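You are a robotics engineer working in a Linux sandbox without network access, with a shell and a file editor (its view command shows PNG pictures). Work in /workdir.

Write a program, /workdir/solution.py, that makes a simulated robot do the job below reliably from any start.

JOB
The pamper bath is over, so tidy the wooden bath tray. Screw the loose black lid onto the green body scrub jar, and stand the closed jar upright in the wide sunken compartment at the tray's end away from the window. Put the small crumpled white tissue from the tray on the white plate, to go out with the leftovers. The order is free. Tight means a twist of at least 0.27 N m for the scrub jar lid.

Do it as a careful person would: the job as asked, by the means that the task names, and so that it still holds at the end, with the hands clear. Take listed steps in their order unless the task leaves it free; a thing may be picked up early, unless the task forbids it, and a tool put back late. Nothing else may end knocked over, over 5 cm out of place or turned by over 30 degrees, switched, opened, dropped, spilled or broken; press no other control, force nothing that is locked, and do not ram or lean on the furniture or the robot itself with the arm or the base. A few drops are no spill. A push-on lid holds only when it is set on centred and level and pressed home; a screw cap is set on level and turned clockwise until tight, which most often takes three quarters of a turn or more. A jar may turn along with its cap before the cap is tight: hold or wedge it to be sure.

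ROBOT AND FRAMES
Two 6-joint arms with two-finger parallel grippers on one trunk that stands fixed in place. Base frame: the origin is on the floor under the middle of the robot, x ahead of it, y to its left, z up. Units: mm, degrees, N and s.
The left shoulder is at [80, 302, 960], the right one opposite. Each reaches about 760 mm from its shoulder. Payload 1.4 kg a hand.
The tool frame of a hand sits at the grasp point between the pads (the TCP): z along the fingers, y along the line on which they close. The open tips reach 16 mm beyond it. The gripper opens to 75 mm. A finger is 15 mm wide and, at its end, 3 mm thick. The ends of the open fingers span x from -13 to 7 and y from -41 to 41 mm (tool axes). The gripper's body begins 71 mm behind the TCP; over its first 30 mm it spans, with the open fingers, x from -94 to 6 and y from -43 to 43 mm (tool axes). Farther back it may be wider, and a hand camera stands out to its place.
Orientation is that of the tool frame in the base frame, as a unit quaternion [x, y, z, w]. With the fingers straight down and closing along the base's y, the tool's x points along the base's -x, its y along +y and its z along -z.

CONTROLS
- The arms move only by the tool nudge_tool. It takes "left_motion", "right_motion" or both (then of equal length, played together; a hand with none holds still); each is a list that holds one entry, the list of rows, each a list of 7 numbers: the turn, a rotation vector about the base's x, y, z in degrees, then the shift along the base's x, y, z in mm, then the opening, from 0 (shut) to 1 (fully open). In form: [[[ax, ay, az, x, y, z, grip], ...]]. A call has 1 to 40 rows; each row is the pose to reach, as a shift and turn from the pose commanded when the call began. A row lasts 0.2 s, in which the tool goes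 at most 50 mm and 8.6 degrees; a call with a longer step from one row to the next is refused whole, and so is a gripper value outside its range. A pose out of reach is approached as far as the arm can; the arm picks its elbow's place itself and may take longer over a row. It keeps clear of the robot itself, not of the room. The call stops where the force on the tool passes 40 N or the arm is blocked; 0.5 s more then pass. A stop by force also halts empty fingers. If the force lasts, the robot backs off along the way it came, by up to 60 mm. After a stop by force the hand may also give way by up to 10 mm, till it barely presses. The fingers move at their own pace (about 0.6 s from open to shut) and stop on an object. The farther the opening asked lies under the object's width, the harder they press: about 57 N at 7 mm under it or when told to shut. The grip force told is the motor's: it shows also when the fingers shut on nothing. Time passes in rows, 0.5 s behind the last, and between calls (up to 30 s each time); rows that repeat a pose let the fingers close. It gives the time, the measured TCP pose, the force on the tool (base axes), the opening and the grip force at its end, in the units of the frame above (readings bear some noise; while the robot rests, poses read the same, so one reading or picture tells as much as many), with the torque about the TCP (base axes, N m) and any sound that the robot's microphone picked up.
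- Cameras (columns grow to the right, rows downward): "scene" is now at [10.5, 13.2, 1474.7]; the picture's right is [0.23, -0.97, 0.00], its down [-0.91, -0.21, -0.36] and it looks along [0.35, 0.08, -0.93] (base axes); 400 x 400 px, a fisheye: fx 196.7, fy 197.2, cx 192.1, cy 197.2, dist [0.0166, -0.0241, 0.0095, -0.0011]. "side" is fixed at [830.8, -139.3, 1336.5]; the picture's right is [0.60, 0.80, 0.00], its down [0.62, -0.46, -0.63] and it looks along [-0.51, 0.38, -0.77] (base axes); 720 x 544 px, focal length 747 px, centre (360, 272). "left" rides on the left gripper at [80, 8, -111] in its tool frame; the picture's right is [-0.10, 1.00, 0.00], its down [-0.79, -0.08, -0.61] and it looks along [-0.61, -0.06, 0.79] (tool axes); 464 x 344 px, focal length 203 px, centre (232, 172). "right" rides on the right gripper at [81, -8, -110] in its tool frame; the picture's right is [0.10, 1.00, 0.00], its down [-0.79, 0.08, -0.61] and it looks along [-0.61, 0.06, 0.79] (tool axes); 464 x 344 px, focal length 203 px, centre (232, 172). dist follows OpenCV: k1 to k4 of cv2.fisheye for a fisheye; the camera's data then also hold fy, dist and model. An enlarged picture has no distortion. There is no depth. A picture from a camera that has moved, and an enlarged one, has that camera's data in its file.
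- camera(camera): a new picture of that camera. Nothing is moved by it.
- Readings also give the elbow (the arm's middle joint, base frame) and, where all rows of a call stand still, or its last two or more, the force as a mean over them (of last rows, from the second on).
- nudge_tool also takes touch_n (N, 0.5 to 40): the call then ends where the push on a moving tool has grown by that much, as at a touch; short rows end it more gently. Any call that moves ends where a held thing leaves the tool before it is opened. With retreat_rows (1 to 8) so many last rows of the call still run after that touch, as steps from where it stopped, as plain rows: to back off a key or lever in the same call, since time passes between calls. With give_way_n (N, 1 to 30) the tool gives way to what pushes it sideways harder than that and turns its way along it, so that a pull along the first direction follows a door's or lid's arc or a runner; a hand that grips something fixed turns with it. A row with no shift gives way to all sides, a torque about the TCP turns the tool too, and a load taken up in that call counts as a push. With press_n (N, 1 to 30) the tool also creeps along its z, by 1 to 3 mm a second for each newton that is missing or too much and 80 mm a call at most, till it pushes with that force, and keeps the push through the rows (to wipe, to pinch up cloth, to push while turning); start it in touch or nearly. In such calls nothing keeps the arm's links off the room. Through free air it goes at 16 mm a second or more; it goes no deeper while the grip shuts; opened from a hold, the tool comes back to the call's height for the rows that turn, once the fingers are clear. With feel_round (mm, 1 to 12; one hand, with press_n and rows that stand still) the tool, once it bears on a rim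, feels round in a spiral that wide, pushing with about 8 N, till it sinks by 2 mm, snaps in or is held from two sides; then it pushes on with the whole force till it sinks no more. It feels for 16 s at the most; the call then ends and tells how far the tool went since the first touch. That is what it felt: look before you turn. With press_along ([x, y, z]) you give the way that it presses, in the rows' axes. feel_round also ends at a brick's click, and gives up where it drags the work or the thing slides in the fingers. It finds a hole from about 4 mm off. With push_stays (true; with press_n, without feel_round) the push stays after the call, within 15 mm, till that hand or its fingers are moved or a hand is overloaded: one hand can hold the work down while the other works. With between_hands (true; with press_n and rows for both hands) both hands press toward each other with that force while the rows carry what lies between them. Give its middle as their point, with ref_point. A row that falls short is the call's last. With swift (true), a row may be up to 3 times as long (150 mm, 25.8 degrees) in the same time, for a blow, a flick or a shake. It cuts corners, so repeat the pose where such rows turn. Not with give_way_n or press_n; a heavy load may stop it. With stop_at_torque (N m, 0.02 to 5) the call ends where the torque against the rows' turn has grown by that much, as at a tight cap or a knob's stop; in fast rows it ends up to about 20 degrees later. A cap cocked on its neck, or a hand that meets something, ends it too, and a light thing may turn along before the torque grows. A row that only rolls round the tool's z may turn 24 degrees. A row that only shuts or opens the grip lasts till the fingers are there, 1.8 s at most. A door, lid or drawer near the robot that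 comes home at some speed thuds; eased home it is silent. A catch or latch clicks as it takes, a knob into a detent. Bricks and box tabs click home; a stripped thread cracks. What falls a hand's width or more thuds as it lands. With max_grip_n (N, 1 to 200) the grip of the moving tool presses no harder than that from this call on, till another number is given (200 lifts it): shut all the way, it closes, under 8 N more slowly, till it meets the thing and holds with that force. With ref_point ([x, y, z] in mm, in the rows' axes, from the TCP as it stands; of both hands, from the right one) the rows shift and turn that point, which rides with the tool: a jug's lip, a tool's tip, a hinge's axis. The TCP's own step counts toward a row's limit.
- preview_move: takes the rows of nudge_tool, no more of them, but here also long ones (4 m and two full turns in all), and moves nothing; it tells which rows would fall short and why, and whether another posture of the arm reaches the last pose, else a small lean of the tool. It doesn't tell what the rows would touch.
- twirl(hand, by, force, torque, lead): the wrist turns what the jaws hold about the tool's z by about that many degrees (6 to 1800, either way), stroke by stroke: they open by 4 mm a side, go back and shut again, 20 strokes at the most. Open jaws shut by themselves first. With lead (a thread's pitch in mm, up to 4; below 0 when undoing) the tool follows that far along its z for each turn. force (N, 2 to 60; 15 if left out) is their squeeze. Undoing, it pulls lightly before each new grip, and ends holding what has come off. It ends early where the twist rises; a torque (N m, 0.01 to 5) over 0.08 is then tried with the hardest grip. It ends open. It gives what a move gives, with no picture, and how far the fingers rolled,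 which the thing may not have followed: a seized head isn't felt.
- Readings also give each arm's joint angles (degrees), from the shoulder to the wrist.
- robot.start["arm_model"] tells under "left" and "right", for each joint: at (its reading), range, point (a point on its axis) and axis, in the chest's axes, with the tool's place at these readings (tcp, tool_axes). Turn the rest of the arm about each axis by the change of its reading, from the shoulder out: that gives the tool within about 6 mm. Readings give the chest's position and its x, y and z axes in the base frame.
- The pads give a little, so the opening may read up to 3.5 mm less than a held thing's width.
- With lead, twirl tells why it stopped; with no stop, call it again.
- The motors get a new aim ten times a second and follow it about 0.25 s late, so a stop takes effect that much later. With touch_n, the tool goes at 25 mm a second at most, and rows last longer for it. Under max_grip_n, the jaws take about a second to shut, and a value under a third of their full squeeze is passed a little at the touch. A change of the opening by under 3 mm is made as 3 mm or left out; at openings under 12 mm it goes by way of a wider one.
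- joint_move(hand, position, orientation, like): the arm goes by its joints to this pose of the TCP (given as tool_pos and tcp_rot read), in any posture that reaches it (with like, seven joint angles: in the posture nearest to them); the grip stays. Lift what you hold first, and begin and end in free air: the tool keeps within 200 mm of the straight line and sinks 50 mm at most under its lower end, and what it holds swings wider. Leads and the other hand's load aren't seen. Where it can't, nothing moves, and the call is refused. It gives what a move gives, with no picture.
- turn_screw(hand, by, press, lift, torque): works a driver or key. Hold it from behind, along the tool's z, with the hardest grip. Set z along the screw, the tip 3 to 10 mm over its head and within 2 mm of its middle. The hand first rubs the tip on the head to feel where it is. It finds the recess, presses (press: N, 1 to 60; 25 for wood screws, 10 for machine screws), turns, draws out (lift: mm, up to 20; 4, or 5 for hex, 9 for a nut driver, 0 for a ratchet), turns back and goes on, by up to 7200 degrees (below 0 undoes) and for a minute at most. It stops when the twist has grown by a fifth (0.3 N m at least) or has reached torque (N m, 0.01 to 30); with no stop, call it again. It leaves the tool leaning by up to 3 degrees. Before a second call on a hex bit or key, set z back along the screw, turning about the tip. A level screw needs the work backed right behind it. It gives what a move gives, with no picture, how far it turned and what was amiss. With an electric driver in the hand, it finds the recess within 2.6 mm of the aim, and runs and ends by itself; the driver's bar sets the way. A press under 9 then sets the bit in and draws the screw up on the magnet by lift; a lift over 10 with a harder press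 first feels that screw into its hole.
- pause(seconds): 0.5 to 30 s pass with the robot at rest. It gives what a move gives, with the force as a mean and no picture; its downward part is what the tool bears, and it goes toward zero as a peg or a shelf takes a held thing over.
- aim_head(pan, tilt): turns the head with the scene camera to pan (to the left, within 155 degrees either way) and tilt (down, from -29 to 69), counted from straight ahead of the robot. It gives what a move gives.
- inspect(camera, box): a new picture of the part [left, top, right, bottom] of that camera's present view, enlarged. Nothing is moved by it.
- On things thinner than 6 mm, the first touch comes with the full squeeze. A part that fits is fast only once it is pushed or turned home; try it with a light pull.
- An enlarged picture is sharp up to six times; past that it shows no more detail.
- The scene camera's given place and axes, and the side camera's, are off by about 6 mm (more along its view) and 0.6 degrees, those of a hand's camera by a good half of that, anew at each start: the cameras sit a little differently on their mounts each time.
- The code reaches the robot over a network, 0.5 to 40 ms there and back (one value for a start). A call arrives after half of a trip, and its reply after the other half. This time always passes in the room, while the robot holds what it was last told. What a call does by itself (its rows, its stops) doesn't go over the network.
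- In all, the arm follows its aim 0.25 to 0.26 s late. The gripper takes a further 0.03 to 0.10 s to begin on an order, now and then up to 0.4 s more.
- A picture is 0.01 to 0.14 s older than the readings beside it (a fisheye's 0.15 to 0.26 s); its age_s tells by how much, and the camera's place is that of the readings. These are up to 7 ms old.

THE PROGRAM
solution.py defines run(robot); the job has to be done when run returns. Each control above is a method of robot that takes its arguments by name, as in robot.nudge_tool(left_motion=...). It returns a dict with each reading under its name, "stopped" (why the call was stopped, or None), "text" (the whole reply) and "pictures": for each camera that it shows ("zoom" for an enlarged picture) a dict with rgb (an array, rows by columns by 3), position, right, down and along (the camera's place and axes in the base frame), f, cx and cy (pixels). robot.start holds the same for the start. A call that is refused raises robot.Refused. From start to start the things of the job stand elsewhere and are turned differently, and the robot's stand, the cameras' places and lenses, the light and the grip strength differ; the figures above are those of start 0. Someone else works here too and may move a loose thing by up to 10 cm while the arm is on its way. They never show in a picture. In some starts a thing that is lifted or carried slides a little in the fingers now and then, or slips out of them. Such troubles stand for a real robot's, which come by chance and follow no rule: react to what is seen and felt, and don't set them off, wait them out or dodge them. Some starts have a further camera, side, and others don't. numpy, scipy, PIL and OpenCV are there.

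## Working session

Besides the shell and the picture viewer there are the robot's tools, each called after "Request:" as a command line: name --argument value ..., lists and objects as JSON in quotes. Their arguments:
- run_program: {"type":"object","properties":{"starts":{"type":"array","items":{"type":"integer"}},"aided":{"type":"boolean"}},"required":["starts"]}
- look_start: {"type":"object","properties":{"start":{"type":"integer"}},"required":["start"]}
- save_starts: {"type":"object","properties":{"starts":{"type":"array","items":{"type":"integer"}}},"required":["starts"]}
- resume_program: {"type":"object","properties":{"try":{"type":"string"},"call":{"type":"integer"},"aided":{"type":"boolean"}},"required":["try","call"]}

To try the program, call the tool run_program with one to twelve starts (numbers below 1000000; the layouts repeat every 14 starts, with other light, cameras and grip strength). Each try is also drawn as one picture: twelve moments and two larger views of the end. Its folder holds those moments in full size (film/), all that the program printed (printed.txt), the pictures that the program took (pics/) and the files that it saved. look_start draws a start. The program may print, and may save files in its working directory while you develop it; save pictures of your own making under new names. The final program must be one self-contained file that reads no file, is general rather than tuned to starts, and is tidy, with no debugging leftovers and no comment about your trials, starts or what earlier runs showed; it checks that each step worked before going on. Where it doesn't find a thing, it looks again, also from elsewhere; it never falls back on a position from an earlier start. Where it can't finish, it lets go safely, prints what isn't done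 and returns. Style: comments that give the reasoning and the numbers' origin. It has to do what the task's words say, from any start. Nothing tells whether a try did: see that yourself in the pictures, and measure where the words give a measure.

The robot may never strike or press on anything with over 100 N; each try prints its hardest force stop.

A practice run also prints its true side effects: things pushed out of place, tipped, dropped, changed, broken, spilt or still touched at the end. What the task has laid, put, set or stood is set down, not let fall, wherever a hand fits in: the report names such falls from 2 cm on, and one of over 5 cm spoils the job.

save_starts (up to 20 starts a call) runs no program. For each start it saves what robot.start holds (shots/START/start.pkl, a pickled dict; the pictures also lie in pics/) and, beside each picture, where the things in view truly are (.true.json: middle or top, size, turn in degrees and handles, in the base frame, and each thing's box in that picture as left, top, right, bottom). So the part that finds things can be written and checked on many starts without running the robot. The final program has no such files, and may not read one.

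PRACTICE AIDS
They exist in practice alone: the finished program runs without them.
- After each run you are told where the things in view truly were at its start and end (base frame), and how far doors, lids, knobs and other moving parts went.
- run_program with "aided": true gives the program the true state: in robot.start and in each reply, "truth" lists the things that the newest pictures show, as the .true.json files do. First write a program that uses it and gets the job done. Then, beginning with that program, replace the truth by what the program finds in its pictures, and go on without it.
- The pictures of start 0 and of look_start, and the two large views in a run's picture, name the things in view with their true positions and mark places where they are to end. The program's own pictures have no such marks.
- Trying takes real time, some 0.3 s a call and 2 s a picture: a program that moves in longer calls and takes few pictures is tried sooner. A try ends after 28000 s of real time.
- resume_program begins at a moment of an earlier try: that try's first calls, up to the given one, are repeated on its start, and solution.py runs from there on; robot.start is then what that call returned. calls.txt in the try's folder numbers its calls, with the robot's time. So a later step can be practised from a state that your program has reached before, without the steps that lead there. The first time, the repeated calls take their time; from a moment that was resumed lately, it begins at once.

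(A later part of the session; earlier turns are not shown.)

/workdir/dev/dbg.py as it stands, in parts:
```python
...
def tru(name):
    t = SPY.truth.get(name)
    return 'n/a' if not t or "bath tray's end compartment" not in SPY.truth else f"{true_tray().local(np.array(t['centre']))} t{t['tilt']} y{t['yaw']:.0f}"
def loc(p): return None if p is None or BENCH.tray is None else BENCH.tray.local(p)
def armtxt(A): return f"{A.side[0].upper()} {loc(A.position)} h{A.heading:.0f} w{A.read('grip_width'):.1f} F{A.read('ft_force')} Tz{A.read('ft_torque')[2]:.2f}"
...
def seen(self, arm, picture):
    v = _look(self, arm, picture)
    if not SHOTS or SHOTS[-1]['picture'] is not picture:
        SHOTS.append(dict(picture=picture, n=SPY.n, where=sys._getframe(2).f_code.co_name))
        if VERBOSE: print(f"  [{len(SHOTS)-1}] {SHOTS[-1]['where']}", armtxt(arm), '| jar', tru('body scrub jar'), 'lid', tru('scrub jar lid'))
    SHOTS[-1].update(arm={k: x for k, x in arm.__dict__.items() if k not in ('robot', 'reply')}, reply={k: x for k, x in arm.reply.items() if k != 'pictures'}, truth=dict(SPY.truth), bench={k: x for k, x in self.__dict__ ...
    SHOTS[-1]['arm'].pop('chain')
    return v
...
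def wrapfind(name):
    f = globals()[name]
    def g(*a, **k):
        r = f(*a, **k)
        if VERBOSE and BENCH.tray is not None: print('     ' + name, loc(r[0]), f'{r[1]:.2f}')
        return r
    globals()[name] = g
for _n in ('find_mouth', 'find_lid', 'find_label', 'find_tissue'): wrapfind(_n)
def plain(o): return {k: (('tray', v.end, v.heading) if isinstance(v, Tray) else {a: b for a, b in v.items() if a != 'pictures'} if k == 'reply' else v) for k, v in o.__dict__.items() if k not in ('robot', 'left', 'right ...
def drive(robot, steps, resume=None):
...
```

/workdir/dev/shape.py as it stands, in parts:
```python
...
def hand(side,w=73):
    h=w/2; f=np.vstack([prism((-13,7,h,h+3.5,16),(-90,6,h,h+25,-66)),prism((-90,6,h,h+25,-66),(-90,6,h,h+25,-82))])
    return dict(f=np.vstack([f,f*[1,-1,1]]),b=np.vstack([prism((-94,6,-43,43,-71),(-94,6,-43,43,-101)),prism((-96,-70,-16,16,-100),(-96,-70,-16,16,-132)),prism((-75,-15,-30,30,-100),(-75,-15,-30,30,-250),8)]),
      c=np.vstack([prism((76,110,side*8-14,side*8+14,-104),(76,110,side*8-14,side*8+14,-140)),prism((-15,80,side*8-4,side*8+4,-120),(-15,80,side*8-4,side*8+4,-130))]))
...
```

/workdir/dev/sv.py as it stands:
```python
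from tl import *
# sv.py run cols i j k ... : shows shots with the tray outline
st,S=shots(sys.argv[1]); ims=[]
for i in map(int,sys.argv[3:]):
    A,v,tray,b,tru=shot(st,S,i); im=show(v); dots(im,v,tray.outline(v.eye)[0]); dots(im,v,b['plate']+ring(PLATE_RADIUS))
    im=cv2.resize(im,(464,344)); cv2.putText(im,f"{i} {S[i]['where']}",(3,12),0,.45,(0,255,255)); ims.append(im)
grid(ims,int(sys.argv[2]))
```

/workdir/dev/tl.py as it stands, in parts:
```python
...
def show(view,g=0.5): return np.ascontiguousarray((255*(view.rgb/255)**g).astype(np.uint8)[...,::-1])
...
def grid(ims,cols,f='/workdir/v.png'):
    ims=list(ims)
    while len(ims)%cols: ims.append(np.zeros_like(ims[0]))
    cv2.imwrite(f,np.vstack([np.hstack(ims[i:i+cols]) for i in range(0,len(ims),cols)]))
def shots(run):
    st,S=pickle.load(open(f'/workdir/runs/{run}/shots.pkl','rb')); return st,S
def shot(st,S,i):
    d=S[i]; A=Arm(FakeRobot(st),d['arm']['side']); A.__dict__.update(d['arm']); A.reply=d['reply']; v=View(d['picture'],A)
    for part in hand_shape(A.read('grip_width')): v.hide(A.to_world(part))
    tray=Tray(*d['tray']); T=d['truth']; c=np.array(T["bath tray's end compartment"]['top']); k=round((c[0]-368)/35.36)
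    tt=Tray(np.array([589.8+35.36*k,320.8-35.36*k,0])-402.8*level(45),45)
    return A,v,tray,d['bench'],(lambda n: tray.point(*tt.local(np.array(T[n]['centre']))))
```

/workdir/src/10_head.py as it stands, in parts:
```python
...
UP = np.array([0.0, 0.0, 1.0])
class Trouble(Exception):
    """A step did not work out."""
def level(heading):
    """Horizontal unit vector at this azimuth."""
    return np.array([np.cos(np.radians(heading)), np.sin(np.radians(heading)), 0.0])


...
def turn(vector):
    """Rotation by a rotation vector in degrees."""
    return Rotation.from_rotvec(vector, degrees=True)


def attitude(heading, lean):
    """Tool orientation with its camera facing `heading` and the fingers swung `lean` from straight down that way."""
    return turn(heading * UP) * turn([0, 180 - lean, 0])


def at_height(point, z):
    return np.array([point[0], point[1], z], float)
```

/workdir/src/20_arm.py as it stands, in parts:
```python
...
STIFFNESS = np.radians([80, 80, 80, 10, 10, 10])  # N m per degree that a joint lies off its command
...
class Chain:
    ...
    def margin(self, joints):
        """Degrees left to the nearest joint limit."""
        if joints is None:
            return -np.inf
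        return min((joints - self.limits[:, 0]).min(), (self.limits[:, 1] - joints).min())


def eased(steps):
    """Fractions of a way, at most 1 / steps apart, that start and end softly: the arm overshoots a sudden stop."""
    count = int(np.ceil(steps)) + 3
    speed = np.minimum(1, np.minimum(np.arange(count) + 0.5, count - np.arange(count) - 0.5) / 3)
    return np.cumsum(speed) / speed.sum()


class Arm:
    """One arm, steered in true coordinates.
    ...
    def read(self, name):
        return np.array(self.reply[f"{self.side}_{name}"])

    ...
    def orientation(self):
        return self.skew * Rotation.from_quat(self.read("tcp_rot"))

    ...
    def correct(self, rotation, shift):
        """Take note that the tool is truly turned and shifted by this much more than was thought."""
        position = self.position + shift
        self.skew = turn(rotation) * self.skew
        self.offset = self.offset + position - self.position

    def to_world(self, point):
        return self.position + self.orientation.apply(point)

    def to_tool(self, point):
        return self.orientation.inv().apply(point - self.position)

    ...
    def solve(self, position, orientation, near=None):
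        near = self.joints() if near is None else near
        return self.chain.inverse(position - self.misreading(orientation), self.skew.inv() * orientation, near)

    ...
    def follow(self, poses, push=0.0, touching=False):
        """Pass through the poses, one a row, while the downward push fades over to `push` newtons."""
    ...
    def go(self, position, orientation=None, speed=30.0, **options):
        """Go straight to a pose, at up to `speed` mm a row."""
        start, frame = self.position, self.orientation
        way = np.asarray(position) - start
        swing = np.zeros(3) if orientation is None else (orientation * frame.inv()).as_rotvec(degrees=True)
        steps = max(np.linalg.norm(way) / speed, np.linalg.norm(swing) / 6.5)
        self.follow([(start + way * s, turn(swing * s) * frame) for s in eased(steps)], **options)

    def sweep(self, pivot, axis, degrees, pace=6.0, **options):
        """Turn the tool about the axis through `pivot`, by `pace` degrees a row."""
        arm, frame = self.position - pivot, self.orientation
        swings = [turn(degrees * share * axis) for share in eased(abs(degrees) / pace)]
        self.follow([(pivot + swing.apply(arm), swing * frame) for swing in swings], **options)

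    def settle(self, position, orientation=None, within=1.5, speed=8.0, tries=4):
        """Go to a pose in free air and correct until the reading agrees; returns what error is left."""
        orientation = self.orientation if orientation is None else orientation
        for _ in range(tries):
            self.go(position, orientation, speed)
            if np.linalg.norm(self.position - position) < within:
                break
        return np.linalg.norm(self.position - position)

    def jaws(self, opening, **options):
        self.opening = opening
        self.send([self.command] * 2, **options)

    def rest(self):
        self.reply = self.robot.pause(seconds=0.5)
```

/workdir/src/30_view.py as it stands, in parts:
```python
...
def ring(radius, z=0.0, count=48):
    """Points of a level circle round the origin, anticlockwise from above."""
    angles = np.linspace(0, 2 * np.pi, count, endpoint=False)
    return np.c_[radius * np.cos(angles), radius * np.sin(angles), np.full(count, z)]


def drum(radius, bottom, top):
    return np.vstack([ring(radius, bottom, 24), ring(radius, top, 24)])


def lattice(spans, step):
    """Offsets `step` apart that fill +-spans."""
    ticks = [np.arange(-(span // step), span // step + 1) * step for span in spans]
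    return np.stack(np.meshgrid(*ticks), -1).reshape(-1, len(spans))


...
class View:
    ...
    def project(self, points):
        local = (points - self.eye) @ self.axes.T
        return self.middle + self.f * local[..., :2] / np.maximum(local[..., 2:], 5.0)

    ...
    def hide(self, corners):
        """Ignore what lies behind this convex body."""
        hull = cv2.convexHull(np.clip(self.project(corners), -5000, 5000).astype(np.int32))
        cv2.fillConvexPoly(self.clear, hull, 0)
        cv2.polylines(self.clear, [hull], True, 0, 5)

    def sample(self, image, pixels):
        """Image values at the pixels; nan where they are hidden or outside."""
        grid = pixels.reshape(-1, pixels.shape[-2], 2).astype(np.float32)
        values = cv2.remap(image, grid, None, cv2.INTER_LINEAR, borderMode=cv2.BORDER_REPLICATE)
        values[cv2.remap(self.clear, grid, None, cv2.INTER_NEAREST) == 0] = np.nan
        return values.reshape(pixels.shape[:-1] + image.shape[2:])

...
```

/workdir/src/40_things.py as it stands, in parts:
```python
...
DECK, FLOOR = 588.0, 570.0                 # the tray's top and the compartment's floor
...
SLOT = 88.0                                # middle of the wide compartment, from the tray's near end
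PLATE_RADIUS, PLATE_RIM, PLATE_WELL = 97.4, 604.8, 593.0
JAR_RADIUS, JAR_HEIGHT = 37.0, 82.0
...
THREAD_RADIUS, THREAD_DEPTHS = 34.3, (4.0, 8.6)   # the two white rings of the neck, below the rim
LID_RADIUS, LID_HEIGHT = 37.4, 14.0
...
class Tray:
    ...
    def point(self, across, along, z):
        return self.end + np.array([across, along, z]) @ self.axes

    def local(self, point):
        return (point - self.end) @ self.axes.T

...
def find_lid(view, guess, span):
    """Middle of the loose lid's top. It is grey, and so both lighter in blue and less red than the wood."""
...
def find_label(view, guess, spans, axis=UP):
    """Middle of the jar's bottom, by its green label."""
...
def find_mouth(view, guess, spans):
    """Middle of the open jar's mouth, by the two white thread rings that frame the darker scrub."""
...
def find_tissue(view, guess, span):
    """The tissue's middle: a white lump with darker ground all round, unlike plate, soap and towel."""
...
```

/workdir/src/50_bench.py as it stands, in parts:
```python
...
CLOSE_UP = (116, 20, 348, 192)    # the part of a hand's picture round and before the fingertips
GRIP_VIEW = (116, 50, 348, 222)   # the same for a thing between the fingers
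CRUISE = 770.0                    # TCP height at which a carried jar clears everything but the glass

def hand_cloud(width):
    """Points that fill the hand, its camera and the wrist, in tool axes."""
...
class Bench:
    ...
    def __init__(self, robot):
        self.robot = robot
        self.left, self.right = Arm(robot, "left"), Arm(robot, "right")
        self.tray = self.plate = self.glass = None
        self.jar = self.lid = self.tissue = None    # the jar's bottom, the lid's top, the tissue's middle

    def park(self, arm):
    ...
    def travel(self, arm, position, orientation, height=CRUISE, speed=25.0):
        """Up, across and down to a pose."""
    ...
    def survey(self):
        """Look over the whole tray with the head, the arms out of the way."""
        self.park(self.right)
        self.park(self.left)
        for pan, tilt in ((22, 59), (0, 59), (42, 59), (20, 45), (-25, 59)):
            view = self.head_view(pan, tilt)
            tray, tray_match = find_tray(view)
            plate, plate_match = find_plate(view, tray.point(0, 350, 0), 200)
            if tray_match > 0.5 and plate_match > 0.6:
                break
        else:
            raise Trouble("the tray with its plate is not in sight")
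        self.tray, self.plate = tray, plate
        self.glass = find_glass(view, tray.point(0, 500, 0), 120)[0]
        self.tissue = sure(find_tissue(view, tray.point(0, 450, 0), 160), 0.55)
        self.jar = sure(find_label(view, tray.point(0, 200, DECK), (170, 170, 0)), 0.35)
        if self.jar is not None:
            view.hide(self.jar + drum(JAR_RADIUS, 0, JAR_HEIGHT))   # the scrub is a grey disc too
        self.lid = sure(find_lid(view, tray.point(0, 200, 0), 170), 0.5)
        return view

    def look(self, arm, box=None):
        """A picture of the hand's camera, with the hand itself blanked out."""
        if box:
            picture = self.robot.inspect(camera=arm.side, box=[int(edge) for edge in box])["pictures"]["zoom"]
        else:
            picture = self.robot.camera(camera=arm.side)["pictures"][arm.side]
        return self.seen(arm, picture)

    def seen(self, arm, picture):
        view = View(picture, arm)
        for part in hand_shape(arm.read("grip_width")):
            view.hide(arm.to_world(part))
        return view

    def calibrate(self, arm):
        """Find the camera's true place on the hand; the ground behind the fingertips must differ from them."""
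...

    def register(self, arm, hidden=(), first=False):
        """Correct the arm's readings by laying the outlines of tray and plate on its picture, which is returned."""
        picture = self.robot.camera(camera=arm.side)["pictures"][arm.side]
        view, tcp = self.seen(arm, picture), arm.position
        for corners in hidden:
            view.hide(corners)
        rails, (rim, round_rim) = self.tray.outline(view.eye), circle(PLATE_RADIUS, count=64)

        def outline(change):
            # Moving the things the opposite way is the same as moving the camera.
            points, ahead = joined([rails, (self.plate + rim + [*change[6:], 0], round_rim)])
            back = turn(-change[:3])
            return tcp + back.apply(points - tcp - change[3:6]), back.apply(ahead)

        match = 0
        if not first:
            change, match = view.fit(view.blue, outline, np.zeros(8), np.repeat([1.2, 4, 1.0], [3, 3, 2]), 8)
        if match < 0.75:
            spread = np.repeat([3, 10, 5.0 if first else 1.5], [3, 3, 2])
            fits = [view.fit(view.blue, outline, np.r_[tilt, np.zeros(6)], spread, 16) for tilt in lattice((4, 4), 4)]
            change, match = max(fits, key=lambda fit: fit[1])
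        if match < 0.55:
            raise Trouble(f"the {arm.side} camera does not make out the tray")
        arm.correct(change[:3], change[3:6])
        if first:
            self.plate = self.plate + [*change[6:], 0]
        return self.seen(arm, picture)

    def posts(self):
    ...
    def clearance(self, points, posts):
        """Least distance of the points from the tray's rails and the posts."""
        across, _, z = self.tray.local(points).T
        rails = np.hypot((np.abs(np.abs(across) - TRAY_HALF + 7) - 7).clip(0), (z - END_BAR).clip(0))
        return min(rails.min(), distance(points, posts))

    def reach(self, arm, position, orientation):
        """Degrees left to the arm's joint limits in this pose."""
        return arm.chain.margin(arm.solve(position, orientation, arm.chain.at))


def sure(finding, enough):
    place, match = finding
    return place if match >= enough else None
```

```bash
cd /workdir && python3 - <<'E'
p='/workdir/src/20_arm.py'; s=open(p).read()
s=s.replace('''    def settle(self, position''','''    def sweep_room(self, pivot, axis, way):
        """How far the joints let the tool turn about that axis; `way` is 1 for anticlockwise, -1 for clockwise."""
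        joints, arm, frame = self.joints(), self.position - pivot, self.orientation
        for degrees in range(0, 360, 3):
            swing = turn(way * (degrees + 3) * axis)
            joints = self.solve(pivot + swing.apply(arm), swing * frame, joints)
            if self.chain.margin(joints) < 2.5:
                break
        return degrees

    def twist(self, pivot, axis):
        """Torque on the tool about the axis through `pivot`."""
        return (self.read("ft_torque") + np.cross(self.position - pivot, self.read("ft_force")) / 1000) @ axis

    def settle(self, position''')
s=s.replace('''    def rest(self):
        self.reply = self.robot.pause(seconds=0.5)
''','''    def release(self):
        """Open the hand without its jumping up as the weight leaves it."""
        self.load = 0.0
        self.go(self.position, touching=True)
        self.jaws(1.0)
''')
open(p,'w').write(s)

p='/workdir/src/50_bench.py'; s=open(p).read()
s=s.replace("        self.tray = self.plate = self.glass = None\n","        self.tray = self.plate = self.glass = None\n        self.plate_rough = True                     # so far only the head has seen the plate\n")
s=s.replace("self.tray, self.plate = tray, plate\n","self.tray, self.plate, self.plate_rough = tray, plate, True\n")
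s=s.replace('''        if self.jar is not None:
            view.hide''','''        if self.jar is not None and tray.local(self.jar)[1] < SLOT + JAR_RADIUS:
            self.jar = sure(find_label(view, at_height(self.jar, FLOOR), (20, 20, 0)), 0.35)
        if self.jar is not None:
            view.hide''')
s=s.replace("def register(self, arm, hidden=(), first=False):","def register(self, arm, hidden=()):")
s=s.replace("if not first:","if not self.plate_rough:").replace("5.0 if first else 1.5","5.0 if self.plate_rough else 1.5")
s=s.replace('''        if first:
            self.plate = self.plate + [*change[6:], 0]
        return self.seen(arm, picture)
''','''        if self.plate_rough:
            self.plate, self.plate_rough = self.plate + [*change[6:], 0], False
        return self.seen(arm, picture)

    def overlook(self):
        """Bring the left hand over the tray, where its camera sees both rails, the end and the plate."""
        self.left.opening = 1.0
        self.travel(self.left, self.tray.point(10, 190, CRUISE), attitude(self.tray.heading - 90, 12))
        return self.register(self.left)
''')
s=s.replace('''        """Degrees left to the arm's joint limits in this pose."""
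        return arm.chain.margin(arm.solve(position, orientation, arm.chain.at))
''','''        """Degrees left to the joint limits in this pose. A nearly straight elbow steers badly, so that is one too."""
        joints = arm.solve(position, orientation, arm.chain.at)
        return -np.inf if joints is None else min(arm.chain.margin(joints), joints[2] - 38)
''')
open(p,'w').write(s)
E
cat > src/60_jar.py <<'E'


# ---------------------------------------------------------------- the jar

NECK_GRIP = 3.0        # TCP over the rim: the pads then lie on the neck and miss the wider body
LID_GRIP = 19.0        # TCP over the lid's lower edge: the tips end 2 mm above it
JAR_WEIGHT = 3.0
CLOSED_HEIGHT = 85.0
HOOK_TIP, HOOK_DEPTH = 20.0, 6.5     # the lid's tilt while it is hooked on, and its low edge's depth under the rim
HOLD_HEADING = 68.0    # from here the right hand passes between the robot's shoulder and the tray's corner
HOLD_TILT, HOLD_LEAN = 20.0, 67.0    # together nearly square, so that the left hand can turn above the right
HOLD_HEIGHT = 618.0    # the tilted jar's bottom then clears the tray's bars by 10 mm
# The driving arm reads the lid's 0.27 N m plus its own friction, the holding arm reads it less its friction.
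TIGHT_DRIVING, TIGHT_HOLDING, TWIST_LIMIT = 0.58, 0.33, 0.85


class JarJob:
    """The lid is as wide as the open hand, and the light jar spins along well before the lid is tight.

    So the jar goes into the compartment first, which makes room to slide the hand onto the lid. The lid is started
    there, lifted with the jar, and tightened in the air while the right hand holds the jar from the side.
    """

    name = "closing the scrub jar and standing it in the end compartment"

    def __init__(self, bench):
        self.bench, self.left, self.right = bench, bench.left, bench.right
        self.lean = None            # of the hand against the level lid
        self.lid_in_hand = None     # middle of the lid's top, in tool axes
        self.axis_in_hand = None

    def work(self):
        self.bench.overlook()
        self.move_jar()
        self.take_lid()
        self.put_lid()
        self.start_thread()
        self.tighten()
        self.stand_jar()

    @property
    def across(self):
        """Heading across the tray, which is nearly straight away from the left shoulder."""
        return self.bench.tray.heading - 90

    @property
    def slot(self):
        return self.bench.tray.point(0, SLOT, FLOOR)

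    def jar_body(self):
        return self.bench.jar + drum(JAR_RADIUS + 3, 0, JAR_HEIGHT + 3)

    def lid_body(self):
        return self.left.to_world(self.lid_in_hand) + drum(LID_RADIUS + 3, -LID_HEIGHT - 2, 2)

    def see_mouth(self, span):
        """Look down on the open jar and update its place."""
        bench = self.bench
        bench.register(self.left, [self.jar_body()])
        view = bench.look(self.left, CLOSE_UP)
        mouth = sure(find_mouth(view, bench.jar + JAR_HEIGHT * UP, (span, span, 0)), 0.45)
        if mouth is None:
            raise Trouble("the jar is not where it was")
        bench.jar = mouth - JAR_HEIGHT * UP

    def move_jar(self):
        """Carry the open jar by its neck into the compartment."""
        bench, left = self.bench, self.left
        frame = attitude(self.across, 16)
        for height, span in ((45, 30), (24, 12)):
            left.settle(bench.jar + (JAR_HEIGHT + height) * UP, frame, within=3, speed=15, tries=2)
            self.see_mouth(span)
        grip = bench.jar + (JAR_HEIGHT + NECK_GRIP) * UP
        left.settle(grip + 19 * UP, frame, within=1.2)
        left.settle(grip, frame, within=2.0, speed=5, tries=2)
        left.jaws(0.0)
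        if not 62 < left.read("grip_width") < 71:
            raise Trouble("the fingers missed the jar's neck")
        in_hand = left.to_tool(bench.jar)
        left.load = JAR_WEIGHT
        left.go(left.position + 20 * UP, frame, speed=6)
        standing = self.slot - frame.apply(in_hand)
        left.go(standing + (DECK - FLOOR + 20) * UP, frame, speed=12)
        bench.register(left, [left.to_world(in_hand) + drum(JAR_RADIUS + 5, 0, JAR_HEIGHT + 3)])
        self.lower(standing, frame)
        bench.jar = at_height(left.to_world(in_hand), FLOOR)
        left.release()
        left.go(left.position + 40 * UP, frame, speed=8)
        self.see_mouth(12)

    def lower(self, standing, frame):
        """Lower the jar between the compartment's walls until the floor bears it."""
        left = self.left
        left.settle(standing + 30 * UP, frame, within=2.5)
        left.go(standing + 4 * UP, frame, speed=5)
        left.go(standing - UP, frame, speed=2, push=JAR_WEIGHT + 1.5)
        if left.position[2] > standing[2] + 8:
            raise Trouble("the jar does not sink to the compartment's floor")

    def lid_approach(self):
        """Heading and lean from which the hand can slide onto the lid."""
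        bench = self.bench
        posts = bench.posts() + [(bench.jar, JAR_RADIUS, FLOOR, FLOOR + JAR_HEIGHT)]
        cloud, grip, best = hand_cloud(75), at_height(bench.lid, DECK + LID_GRIP), (-np.inf,)
        for lean in (22, 26, 30, 16):
            for swing in (0, 15, -15, 30, -30, 45, -45, 60, -60, 75, -75, 90, -90):
                heading = self.across + swing
                frame, ahead = attitude(heading, lean), level(heading)
                if bench.reach(self.left, grip + 8 * ahead, frame) > 4:
                    room = min(bench.clearance(grip + way * ahead + frame.apply(cloud), posts) for way in (-28, -12, 4))
                    if room > 7:
                        return heading, lean
                    best = max(best, (room, heading, lean))
        if best[0] < 0:
            raise Trouble("the hand has no room round the lid")
        return best[1:]

    def see_lid(self, span):
        bench = self.bench
        bench.lid = sure(find_lid(bench.look(self.left, CLOSE_UP), bench.lid, span), 0.5)
        if bench.lid is None:
            raise Trouble("the lid is not where it was")

    def take_lid(self):
        """Come down behind the lid and slide on: the lid then finds its own way between the fingers."""
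        bench, left = self.bench, self.left
        heading, self.lean = self.lid_approach()
        frame, ahead = attitude(heading, self.lean), level(heading)
        bench.travel(left, bench.lid - 28 * ahead + 70 * UP, frame, height=700)
        for height, span in ((26, 30), (LID_GRIP - LID_HEIGHT, 10)):
            bench.register(left, [self.jar_body()])
            self.see_lid(span)
            left.settle(bench.lid - 28 * ahead + height * UP, frame, within=1.5, speed=6, tries=3)
        left.go(at_height(bench.lid, DECK + LID_GRIP) + 2 * ahead, frame, speed=4, touching=True)
        left.jaws(0.0)
        if not 70 < left.read("grip_width") < 74.6:
            raise Trouble("the fingers missed the lid")
        bench.lid = find_lid(bench.look(left, GRIP_VIEW), bench.lid, 12)[0]
        self.lid_in_hand = left.to_tool(bench.lid) * [1, 0, 1]
        self.axis_in_hand = left.orientation.inv().apply(UP)
        left.go(left.position + 30 * UP, frame, speed=8)

    def hooked(self, edge, tip):
        """The hand's pose that has the lid tipped up by `tip`, its rear lower inner edge at `edge`."""
        frame = attitude(self.across, self.lean + tip)
        axis = frame.apply(self.axis_in_hand)
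        top = edge + THREAD_RADIUS * np.cross(level(self.across + 90), axis) + LID_HEIGHT * axis
        return top - frame.apply(self.lid_in_hand), frame

    def put_lid(self):
        """Hook the tilted lid behind the neck, draw it forward and close it like a hinge.

        The lid fits within a millimetre, which the arm cannot hit; this way its skirt centres the jar instead.
        """
        bench, left = self.bench, self.left
        ahead = level(self.across)
        for _ in range(4):
            rim = bench.jar + JAR_HEIGHT * UP
            bench.travel(left, *self.hooked(rim + 20 * UP + 6 * ahead, 0), height=690, speed=15)
            view = bench.register(left, [self.jar_body(), self.lid_body()])
            view.hide(self.lid_body())
            rim = sure(find_mouth(view, rim, (20, 20, 0)), 0.45)
            if rim is None:
                raise Trouble("the jar is not where it was")
            bench.jar = rim - JAR_HEIGHT * UP
            edge = rim - THREAD_RADIUS * ahead - HOOK_DEPTH * UP
            left.settle(*self.hooked(edge - 14 * ahead + 17 * UP, HOOK_TIP), within=2, tries=3)
            left.settle(*self.hooked(edge - 14 * ahead, HOOK_TIP), speed=4, within=1.5, tries=2)
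            left.go(*self.hooked(edge + 8 * ahead, HOOK_TIP), speed=2, touching=True)
            left.follow([self.hooked(edge + (8 + 3 * s) * ahead, HOOK_TIP * (1 - s)) for s in eased(12)], touching=True)
            left.go(left.position - 2 * UP - 2 * ahead, speed=1.5, push=3.0)
            # On the rim the lid stands its full height above it; over the neck it sinks by 8 mm.
            if left.to_world(self.lid_in_hand)[2] < rim[2] + LID_HEIGHT - 4:
                return
            left.go(left.position + 20 * UP, speed=4)
        raise Trouble("the lid does not sink onto the neck")

    def start_thread(self):
        """Wind the wrist back, then screw as far as it goes; pressing down keeps the jar from turning along."""
        left = self.left
        pivot = left.to_world(self.lid_in_hand)
        left.sweep(pivot, UP, left.sweep_room(pivot, UP, 1), push=3.0)
        left.sweep(pivot, UP, -left.sweep_room(pivot, UP, -1), push=12.0)
        self.axis_in_hand = left.orientation.inv().apply(UP)

    def hanging(self):
        """Bottom and axis of the jar as it hangs from the lid."""
        axis = self.left.orientation.apply(self.axis_in_hand)
        return self.left.to_world(self.lid_in_hand) - CLOSED_HEIGHT * axis, axis

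    def carrying(self, bottom, heading, tilt):
        """The hand's pose that holds the closed jar there, its top tilted away from the right hand."""
        frame = turn(tilt * level(HOLD_HEADING + 90)) * attitude(heading, self.lean)
        return bottom + frame.apply(CLOSED_HEIGHT * self.axis_in_hand - self.lid_in_hand), frame

    def swing_jar(self, heading, tilt):
        """Turn and tilt the hanging jar above the compartment."""
        left = self.left
        left.sweep(*self.hanging(), heading - left.heading)
        left.settle(*self.carrying(at_height(self.slot, HOLD_HEIGHT), heading, tilt), within=2, tries=2)
        self.bench.register(left, [self.hanging()[0] + drum(JAR_RADIUS + 15, 0, CLOSED_HEIGHT)])

    def tighten(self):
        left = self.left
        left.go(left.position, touching=True)
        left.load = JAR_WEIGHT
        left.go(left.position + (HOLD_HEIGHT - FLOOR - 4) * UP, speed=6)
        for _ in range(3):
            self.swing_jar(HOLD_HEADING - 15, HOLD_TILT)
            self.hold_jar()
            tight = self.screw()
            self.let_go_of_jar()
            if tight:
                return
        raise Trouble("the lid does not get tight")

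    def beside(self, distance, rise):
        """The right hand's pose that far from the hanging jar's axis, leaning as far as its wrist allows."""
        bottom, axis = self.hanging()
        position = bottom + 16 * axis - distance * level(HOLD_HEADING) + rise * UP
        for lean in np.arange(HOLD_LEAN, 30, -1):
            if self.bench.reach(self.right, position, attitude(HOLD_HEADING, lean)) > 3:
                break
        return position, attitude(HOLD_HEADING, lean)

    def hold_jar(self):
        """Steer the right hand onto the hanging jar by its label."""
        right, (bottom, axis) = self.right, self.hanging()
        right.opening = 1.0
        right.go(*self.beside(150, 60))
        for distance, rise, span in ((115, 10, 36), (65, 12, 12)):
            right.settle(*self.beside(distance, rise), within=2.5, speed=12, tries=3)
            (seen, seen_axis), match = fit_label(self.bench.look(right, SIDE_VIEW), bottom, axis, span)
            if match < 0.3:
                raise Trouble("the jar does not hang from the lid")
            swing = 0.7 * np.degrees(np.cross(seen_axis, axis))
            right.correct(swing, bottom - right.position - turn(swing).apply(seen - right.position))
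        right.settle(*self.beside(42, 10), within=1.5, tries=3)
        # The fingertips stop just short of the jar's widest place, which would only barely pass between them.
        right.go(*self.beside(19, 7), speed=4)
        right.jaws(0.0)
        if not 66 < right.read("grip_width") < 74:
            raise Trouble("the right hand missed the jar")

    def screw(self):
        """Turn the lid step by step until both arms feel it tight; False if the wrist runs out first."""
        left, right = self.left, self.right
        pivot, axis = self.hanging()
        arm, frame, room = left.position - pivot, left.orientation, left.sweep_room(pivot, axis, -1)
        driving = 0.0
        for _ in range(50):
            done = -(left.orientation * frame.inv()).as_rotvec(degrees=True) @ axis % 360
            # The wrist is a spring: aiming a set angle past the lid bounds the twist that it can exert.
            aim = (done + 20) % 360 - 20 + driving / STIFFNESS[-1] + (9 if driving < 0.25 else 3)
            if aim > room:
                return False
            swing = turn(-aim * axis)
            left.go(pivot + swing.apply(arm), swing * frame, touching=True)
            right.reply = left.reply
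            driving, holding = left.twist(pivot, axis), -right.twist(pivot, axis)
            if driving > TIGHT_DRIVING and holding > TIGHT_HOLDING:
                return True
            if driving > TWIST_LIMIT:
                break
        raise Trouble("something other than the thread holds the lid back")

    def let_go_of_jar(self):
        """Unwind the left wrist first, or the jar would snap round as the right hand opens."""
        left, right = self.left, self.right
        left.go(left.position, touching=True)
        right.reply = left.reply
        right.jaws(1.0)
        right.go(*self.beside(65, 12), speed=6)
        right.go(*self.beside(150, 60))
        left.reply = right.reply

    def stand_jar(self):
        bench, left = self.bench, self.left
        self.swing_jar(self.across, 0)
        standing, frame = self.carrying(self.slot, self.across, 0)
        self.lower(standing, frame)
        bench.jar = at_height(self.hanging()[0], FLOOR)
        left.release()
        # Back and up at once: the gap to the round lid opens either way.
        left.go(left.position - 14 * level(self.across) + 20 * UP, speed=3)
E
cat > src/70_tissue.py <<'E'


# ---------------------------------------------------------------- the tissue

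TISSUE_OPENING = 54.0    # a little more than its longest side, and still slim enough for the things beside it
TISSUE_GRIP = 10.0


class TissueJob:
    """The tissue lies beside the wine glass, so the hand comes in flat from the side, under the bowl."""

    name = "putting the tissue on the plate"

    def __init__(self, bench):
        self.bench, self.left = bench, bench.left

    def work(self):
        spot = find_free_spot(self.bench.overlook(), self.bench.plate)
        self.take()
        self.put(spot)

    def approach(self, place, leans, enough):
        """Heading and lean with which the hand reaches the place and keeps farthest from glass, plate and rails."""
        bench, cloud, options = self.bench, hand_cloud(TISSUE_OPENING), []
        posts = bench.posts()
        outer = cloud[cloud[:, 2] < -15]    # the fingertips have to come close to the ground
        for lean in leans:
            for heading in bench.tray.heading + np.arange(-135, 1, 10):
                frame = attitude(heading, lean)
                if bench.reach(self.left, place, frame) > 8:
                    points = place + frame.apply(outer)
                    room = min(bench.clearance(points, posts[:1]) + 10, distance(points, posts[1:]))
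                    options.append((min(room, enough) - 0.02 * abs(heading - bench.tray.heading + 70), heading, lean))
        if not options or max(options)[0] < 8:
            raise Trouble("the hand has no room there")
        return max(options, key=lambda option: option[0])[1:]

    def take(self):
        bench, left = self.bench, self.left
        heading, lean = self.approach(bench.tissue, range(32, 61, 4), 28)
        frame, ahead = attitude(heading, lean), level(heading)
        left.opening = TISSUE_OPENING / 75
        left.go(bench.tissue - 110 * ahead + 130 * UP, frame)
        for back, rise, span in ((60, 90, 30), (40, 45, 12)):
            left.settle(bench.tissue - back * ahead + rise * UP, frame, within=3, speed=12, tries=2)
            view = bench.register(left)
            bench.tissue = sure(find_tissue(view, bench.tissue, span), 0.45)
            if bench.tissue is None:
                raise Trouble("the tissue is not where it was")
        grip = bench.tissue + 2 * UP
        left.settle(grip - 28 * ahead + 22 * UP, frame, within=2, tries=3)
        left.go(grip, frame, speed=5)
        left.jaws(0.0, max_grip_n=TISSUE_GRIP)
        bench.look(left)
        if left.read("grip_width") < 8:
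            raise Trouble("the fingers missed the tissue")
        self.height = left.position[2] - DECK
        left.go(left.position - 8 * ahead + 36 * UP, frame, speed=6)

    def put(self, spot):
        bench, left = self.bench, self.left
        down = at_height(spot, PLATE_WELL + max(self.height, 17.5))
        frame = attitude(*self.approach(down, (32, 36, 40), 20))
        left.go(at_height(down, left.position[2]), frame, speed=12)
        bench.register(left)
        if left.read("grip_width") < 8:
            raise Trouble("the tissue has slipped out")
        left.settle(down + 12 * UP, frame, within=3, tries=2)
        left.go(down, frame, speed=3, push=1.0)
        left.jaws(min(left.read("grip_width") + 16, 75) / 75, max_grip_n=200)
        left.go(left.position + 45 * UP - 20 * level(left.heading), speed=6)
        bench.look(left)
E
python3 - <<'E'
p='/workdir/src/50_bench.py'; s=open(p).read()
s=s.replace("CRUISE =","SIDE_VIEW = (120, 62, 344, 228)   # the same for the jar as the right hand comes up to it\nCRUISE =",1)
open(p,'w').write(s)
p='/workdir/src/40_things.py'; s=open(p).read()
s+='''

def find_free_spot(view, plate):
    """The place near the plate's middle with the most bare china round it."""
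    around = np.vstack([ring(radius, 0, 16) for radius in (8, 18, 28, 38)])
    offsets = lattice((40, 40, 0), 4.0)
    offsets = offsets[np.linalg.norm(offsets, axis=1) <= 40]
    places = at_height(plate, PLATE_WELL) + offsets
    shades = np.nan_to_num(view.sample(view.blue, view.project(places[:, None] + around)))
    bare = shades > 0.8 * np.percentile(shades, 85)
    return places[(bare.mean(1) - 0.002 * np.linalg.norm(offsets, axis=1)).argmax()]
'''
open(p,'w').write(s)
p='/workdir/dev/dbg.py'; s=open(p).read()
s=s.replace("for _n in ('find_mouth', 'find_lid', 'find_label', 'find_tissue'): wrapfind(_n)","""for _n in ('find_mouth', 'find_lid', 'find_tissue'): wrapfind(_n)
_fl = fit_label
def fit_label(view, guess, axis, span):
    r = _fl(view, guess, axis, span)
    if VERBOSE: print('     fit_label', loc(r[0][0]) - loc(guess), (r[0][1] - axis) * 57, f'{r[1]:.2f}')
    return r
_tw = Arm.twist
def twist(self, p, a):
    r = _tw(self, p, a)
    if VERBOSE: print(f'{r:.2f}', end=' ' if self.side == 'left' else f' h{BENCH.left.heading:.0f} | ')
    return r
Arm.twist = twist""")
s=s.replace("'lid', tru('scrub jar lid'))\n    SHOTS[-1].update","'lid', tru('scrub jar lid')) if 'take' != SHOTS[-1]['where'] != 'put' else print(f\"  [{len(SHOTS)-1}]\", armtxt(arm), '| tis', tru('crumpled tissue'), 'wr', tru('crumpled wrapper'))\n    SHOTS[-1].update")
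open(p,'w').write(s)
E
cat > dev/r1.py <<'E'
VERBOSE = True
def s0(b, j, t):
    b.calibrate(b.left); b.calibrate(b.right); b.survey(); print('lens', b.left.lens, b.right.lens, loc(b.jar), loc(b.lid), loc(b.tissue)); b.overlook()
def m(name): return (name, lambda b, j, t: getattr(j, name)())
def run(robot):
    drive(robot, [('survey', s0)] + [m(n) for n in 'move_jar take_lid put_lid start_thread tighten stand_jar'.split()] + [('survey2', lambda b, j, t: b.survey()), ('tissue', lambda b, j, t: t.work()), ('survey3', lambda b, j, t: b.survey())])
    print(' ' * 2500)
E
./build r1
```

```text
1211 solution.py
```

Request:
run_program --starts '[0]' --aided true

```text
start 0: the program ran to its end; ended at 48 s after 36 calls; force stops 0; side effects: none; picture: runs/034_start0/film.png
truly, at the start (base frame, mm): body scrub jar middle [399.0, 214.0, 629.0], turned -152.0 degrees; bath tray's end compartment top [368.0, 99.0, 570.0], turned -45.0 degrees; crumpled tissue middle [594.0, 436.0, 604.0], turned -15.0 degrees; snack plate middle [573.0, 273.0, 598.0], turned -45.0 degrees; scrub jar lid middle [481.0, 141.0, 595.0], turned -45.0 degrees; crumpled wrapper middle [560.0, 399.0, 599.0], turned -35.0 degrees; orange slice middle [651.0, 404.0, 733.0], turned -52.0 degrees; wine glass middle [662.0, 416.0, 697.0], turned -45.0 degrees; lime slice middle [662.0, 416.0, 721.0], turned -50.0 degrees; cheese slice middle [606.0, 235.0, 606.0], turned -33.0 degrees; chocolate bar middle [621.0, 306.0, 604.0], turned -56.0 degrees; cheese slice middle [605.0, 236.0, 602.0], turned -38.0 degrees; bath tray middle [590.0, 321.0, 580.0], turned -45.0 degrees
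truly, at the end (base frame, mm): body scrub jar middle [372.0, 97.0, 611.0], turned -152.0 degrees; bath tray's end compartment top [368.0, 99.0, 570.0], turned -45.0 degrees; crumpled tissue middle [594.0, 436.0, 604.0], turned -15.0 degrees; snack plate middle [573.0, 273.0, 598.0], turned -45.0 degrees; scrub jar lid middle [481.0, 141.0, 595.0], turned -45.0 degrees; cheese slice middle [605.0, 236.0, 602.0], turned -38.0 degrees; cheese slice middle [606.0, 235.0, 606.0], turned -33.0 degrees; chocolate bar middle [621.0, 306.0, 604.0], turned -56.0 degrees; bath tray middle [590.0, 321.0, 580.0], turned -45.0 degrees; crumpled wrapper middle [560.0, 399.0, 599.0], turned -35.0 degrees; orange slice middle [651.0, 404.0, 733.0], turned -52.0 degrees; make-up cloth middle [779.0, 233.0, 647.0], its own corners [[742.0, 191.0, 594.0], [825.0, 272.0, 603.0], [813.0, 270.0, 591.0], [727.0, 193.0, 597.0]], 12% lying open; wine glass middle [662.0, 416.0, 697.0], turned -45.0 degrees; lime slice middle [662.0, 416.0, 721.0], turned -50.0 degrees; wire book rest middle [781.0, 269.0, 667.0], turned to -0.0 degrees (shut 0.0, open 35.0); soap bar middle [752.0, 397.0, 610.0], turned -48.0 degrees
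truly, parts that move: wire book rest turns from 0 (shut) to 35 (open) degrees: -0 at the start, -0 to -0 on the way, -0 at the end
```

```bash
cd /workdir && grep -v '^ *$' runs/034_start0/printed.txt | cut -c1-420
```

```text
     find_tissue [-82.1 482.3 604. ] 0.77
     find_lid [ 48.3 196.8 602. ] 0.80
lens [  85.1   10.7 -116.8] [  76.7   -7.6 -112.3] [-59.9 192.6 588. ] [ 48.3 196.8 602. ] [-82.1 482.3 604. ]
  [0] overlook L [ 10.6 188.7 770.2] h-45 w75.0 F[-3.8  2.8  0.9] Tz0.06 | jar [-59.4 192.4 629. ] t0 y-152 lid [ 50.2 198.7 595. ] t0 y-45
     corr [ 0.5 -3.   1.5] [-13.8   2.2   4.9] skew [ 0.5 -3.   1.5] m0.93
== survey call 8 t13.0 L [ -0.6 180.5 775.1] h-44 w75.0 F[-3.8  2.8  0.9] Tz0.06 | jar [-59.4 192.4 629. ] t0 y-152 lid [ 50.2 198.7 595. ] t0 y-45
  [1] see_mouth L [-58.5 192.7 714.9] h-45 w75.0 F[ 0.6 -2.4  1.3] Tz0.06 | jar [-59.4 192.4 629. ] t0 y-152 lid [ 50.2 198.7 595. ] t0 y-45
     corr [ 0.5  0.2 -0.5] [-1.1  1.3  0.5] skew [ 1.  -2.8  1. ] m0.93
  [2] see_mouth L [-60.2 192.8 715.3] h-46 w75.0 F[ 0.6 -2.4  1.3] Tz0.06 | jar [-59.4 192.4 629. ] t0 y-152 lid [ 50.2 198.7 595. ] t0 y-45
     find_mouth [-60.3 192.6 670. ] 0.69
  [3] see_mouth L [-60.3 192.8 694.3] h-45 w75.0 F[-2.6  0.1  1.8] Tz-0.02 | jar [-59.4 192.4 629. ] t0 y-152 lid [ 50.2 198.7 595. ] t0 y-45
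     corr [ 0.1 -0.1 -0. ] [-0.7  0.3 -0.2] skew [ 1.  -2.9  1. ] m0.93
  [4] see_mouth L [-61.  192.6 694.1] h-45 w75.0 F[-2.6  0.1  1.8] Tz-0.02 | jar [-59.4 192.4 629. ] t0 y-152 lid [ 50.2 198.7 595. ] t0 y-45
     find_mouth [-60.4 192.4 670. ] 0.75
  [5] move_jar L [  2.3  88.7 695.3] h-45 w66.8 F[-2.1  3.2 -1.8] Tz-0.08 | jar [  4.2  86.3 649. ] t1 y-151 lid [ 50.2 198.7 595. ] t0 y-45
     corr [-0.7 -0.9  0.6] [-3.8 -2.8 -0.8] skew [ 0.4 -3.8  1.6] m0.93
  [6] see_mouth L [  5.7  90.2 697.4] h-45 w75.0 F[ 1.5 -1.2 -2.8] Tz0.05 | jar [  4.2  90.5 611. ] t0 y-152 lid [ 50.2 198.7 595. ] t0 y-45
     corr [-0.1 -0.1 -0. ] [-0.5 -1.6 -0.3] skew [ 0.2 -3.9  1.6] m0.94
  [7] see_mouth L [  6.5  88.7 697.1] h-45 w75.0 F[ 1.5 -1.2 -2.8] Tz0.05 | jar [  4.2  90.5 611. ] t0 y-152 lid [ 50.2 198.7 595. ] t0 y-45
     find_mouth [  1.6  88.  652. ] 0.76
== move_jar call 28 t39.9 L [  6.5  88.7 697.1] h-45 w75.0 F[ 1.5 -1.2 -2.8] Tz0.05 | jar [  4.2  90.5 611. ] t0 y-152 lid [ 50.2 198.7 595. ] t0 y-45
  [8] take_lid L [ 20.8 197.2 672.2] h-45 w75.0 F[-1.4  0.   1.3] Tz0.01 | jar [  4.2  90.5 611. ] t0 y-152 lid [ 50.2 198.7 595. ] t0 y-45
     corr [ 0.1  0.7 -0.3] [ 1.5  3.5 -0. ] skew [ 0.3 -3.2  1.2] m0.88
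  [9] see_lid L [ 19.3 200.7 672.1] h-45 w75.0 F[-1.4  0.   1.3] Tz0.01 | jar [  4.2  90.5 611. ] t0 y-152 lid [ 50.2 198.7 595. ] t0 y-45
     find_lid [ 47.6 198.9 602. ] 0.57
  [10] take_lid L [ 19.  199.4 628.6] h-45 w75.0 F[-3.2  0.6  1.6] Tz-0.04 | jar [  4.2  90.5 611. ] t0 y-152 lid [ 50.2 198.7 595. ] t0 y-45
     corr [0.7 0.5 0.2] [-1.4  1.2  2.4] skew [ 1.  -2.7  1.4] m0.75
  [11] see_lid L [ 17.1 199.3 631. ] h-45 w75.0 F[-3.2  0.6  1.6] Tz-0.04 | jar [  4.2  90.5 611. ] t0 y-152 lid [ 50.2 198.7 595. ] t0 y-45
     find_lid [ 48.6 195.7 602. ] 0.44
Traceback (most recent call last):
  File "solution.py", line 1198, in drive
    step(BENCH, *jobs)
    ~~~~^^^^^^^^^^^^^^
  File "solution.py", line 1208, in <lambda>
    def m(name): return (name, lambda b, j, t: getattr(j, name)())
                                               ~~~~~~~~~~~~~~~~^^
  File "solution.py", line 894, in take_lid
    self.see_lid(span)
    ~~~~~~~~~~~~^^^^^^
  File "solution.py", line 884, in see_lid
    raise Trouble("the lid is not where it was")
<run_path>.Trouble: the lid is not where it was
L [ 17.1 199.3 631. ] h-45 w75.0 F[-3.2  0.6  1.6] Tz-0.04 R [ 270.9 -211.   850.3] h20 w75.0 F[ 2.6  1.7 -0.9] Tz-0.04
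jar [  4.2  90.5 611. ] t0 y-152 lid [ 50.2 198.7 595. ] t0 y-45
```

```bash
cd /workdir/dev && python3 sv.py 034_start0 3 2 5 8 9 10 11
```

```text
(no output)
```

View /workdir/v.png

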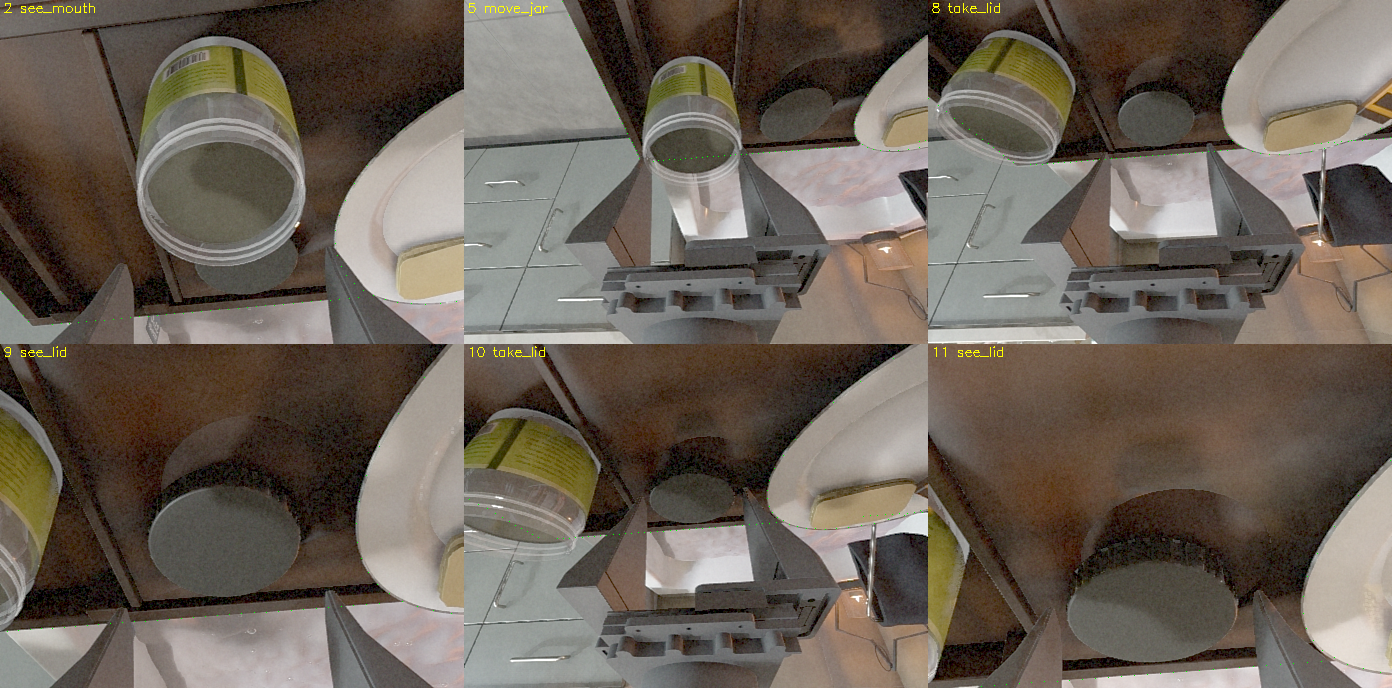

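```bash
cd /workdir/dev && cat > u5.py <<'E'
from tl import *
ims=[]
for run,idx in (('034_start0',(9,11)),('026_start3',(13,14)),('026_start0',(13,14))):
  st,S=shots(run)
  for i in idx:
    A,v,tray,b,tru=shot(st,S,i)
    sm=cv2.GaussianBlur(v.rgb,(0,0),1.5)
    tint=np.log((sm[...,1]+sm[...,2]+8)/(2*sm[...,0]+8))
    g=lambda x:cv2.cvtColor(np.clip(x,0,255).astype(np.uint8),cv2.COLOR_GRAY2BGR)
    row=[show(v),g(v.blue*25),g(200+tint*250),g((v.blue+5*tint)*25)]
    ims+=[cv2.resize(x,(380,282)) for x in row]
grid(ims,4)
E
python3 u5.py
```

```text
(no output)
```

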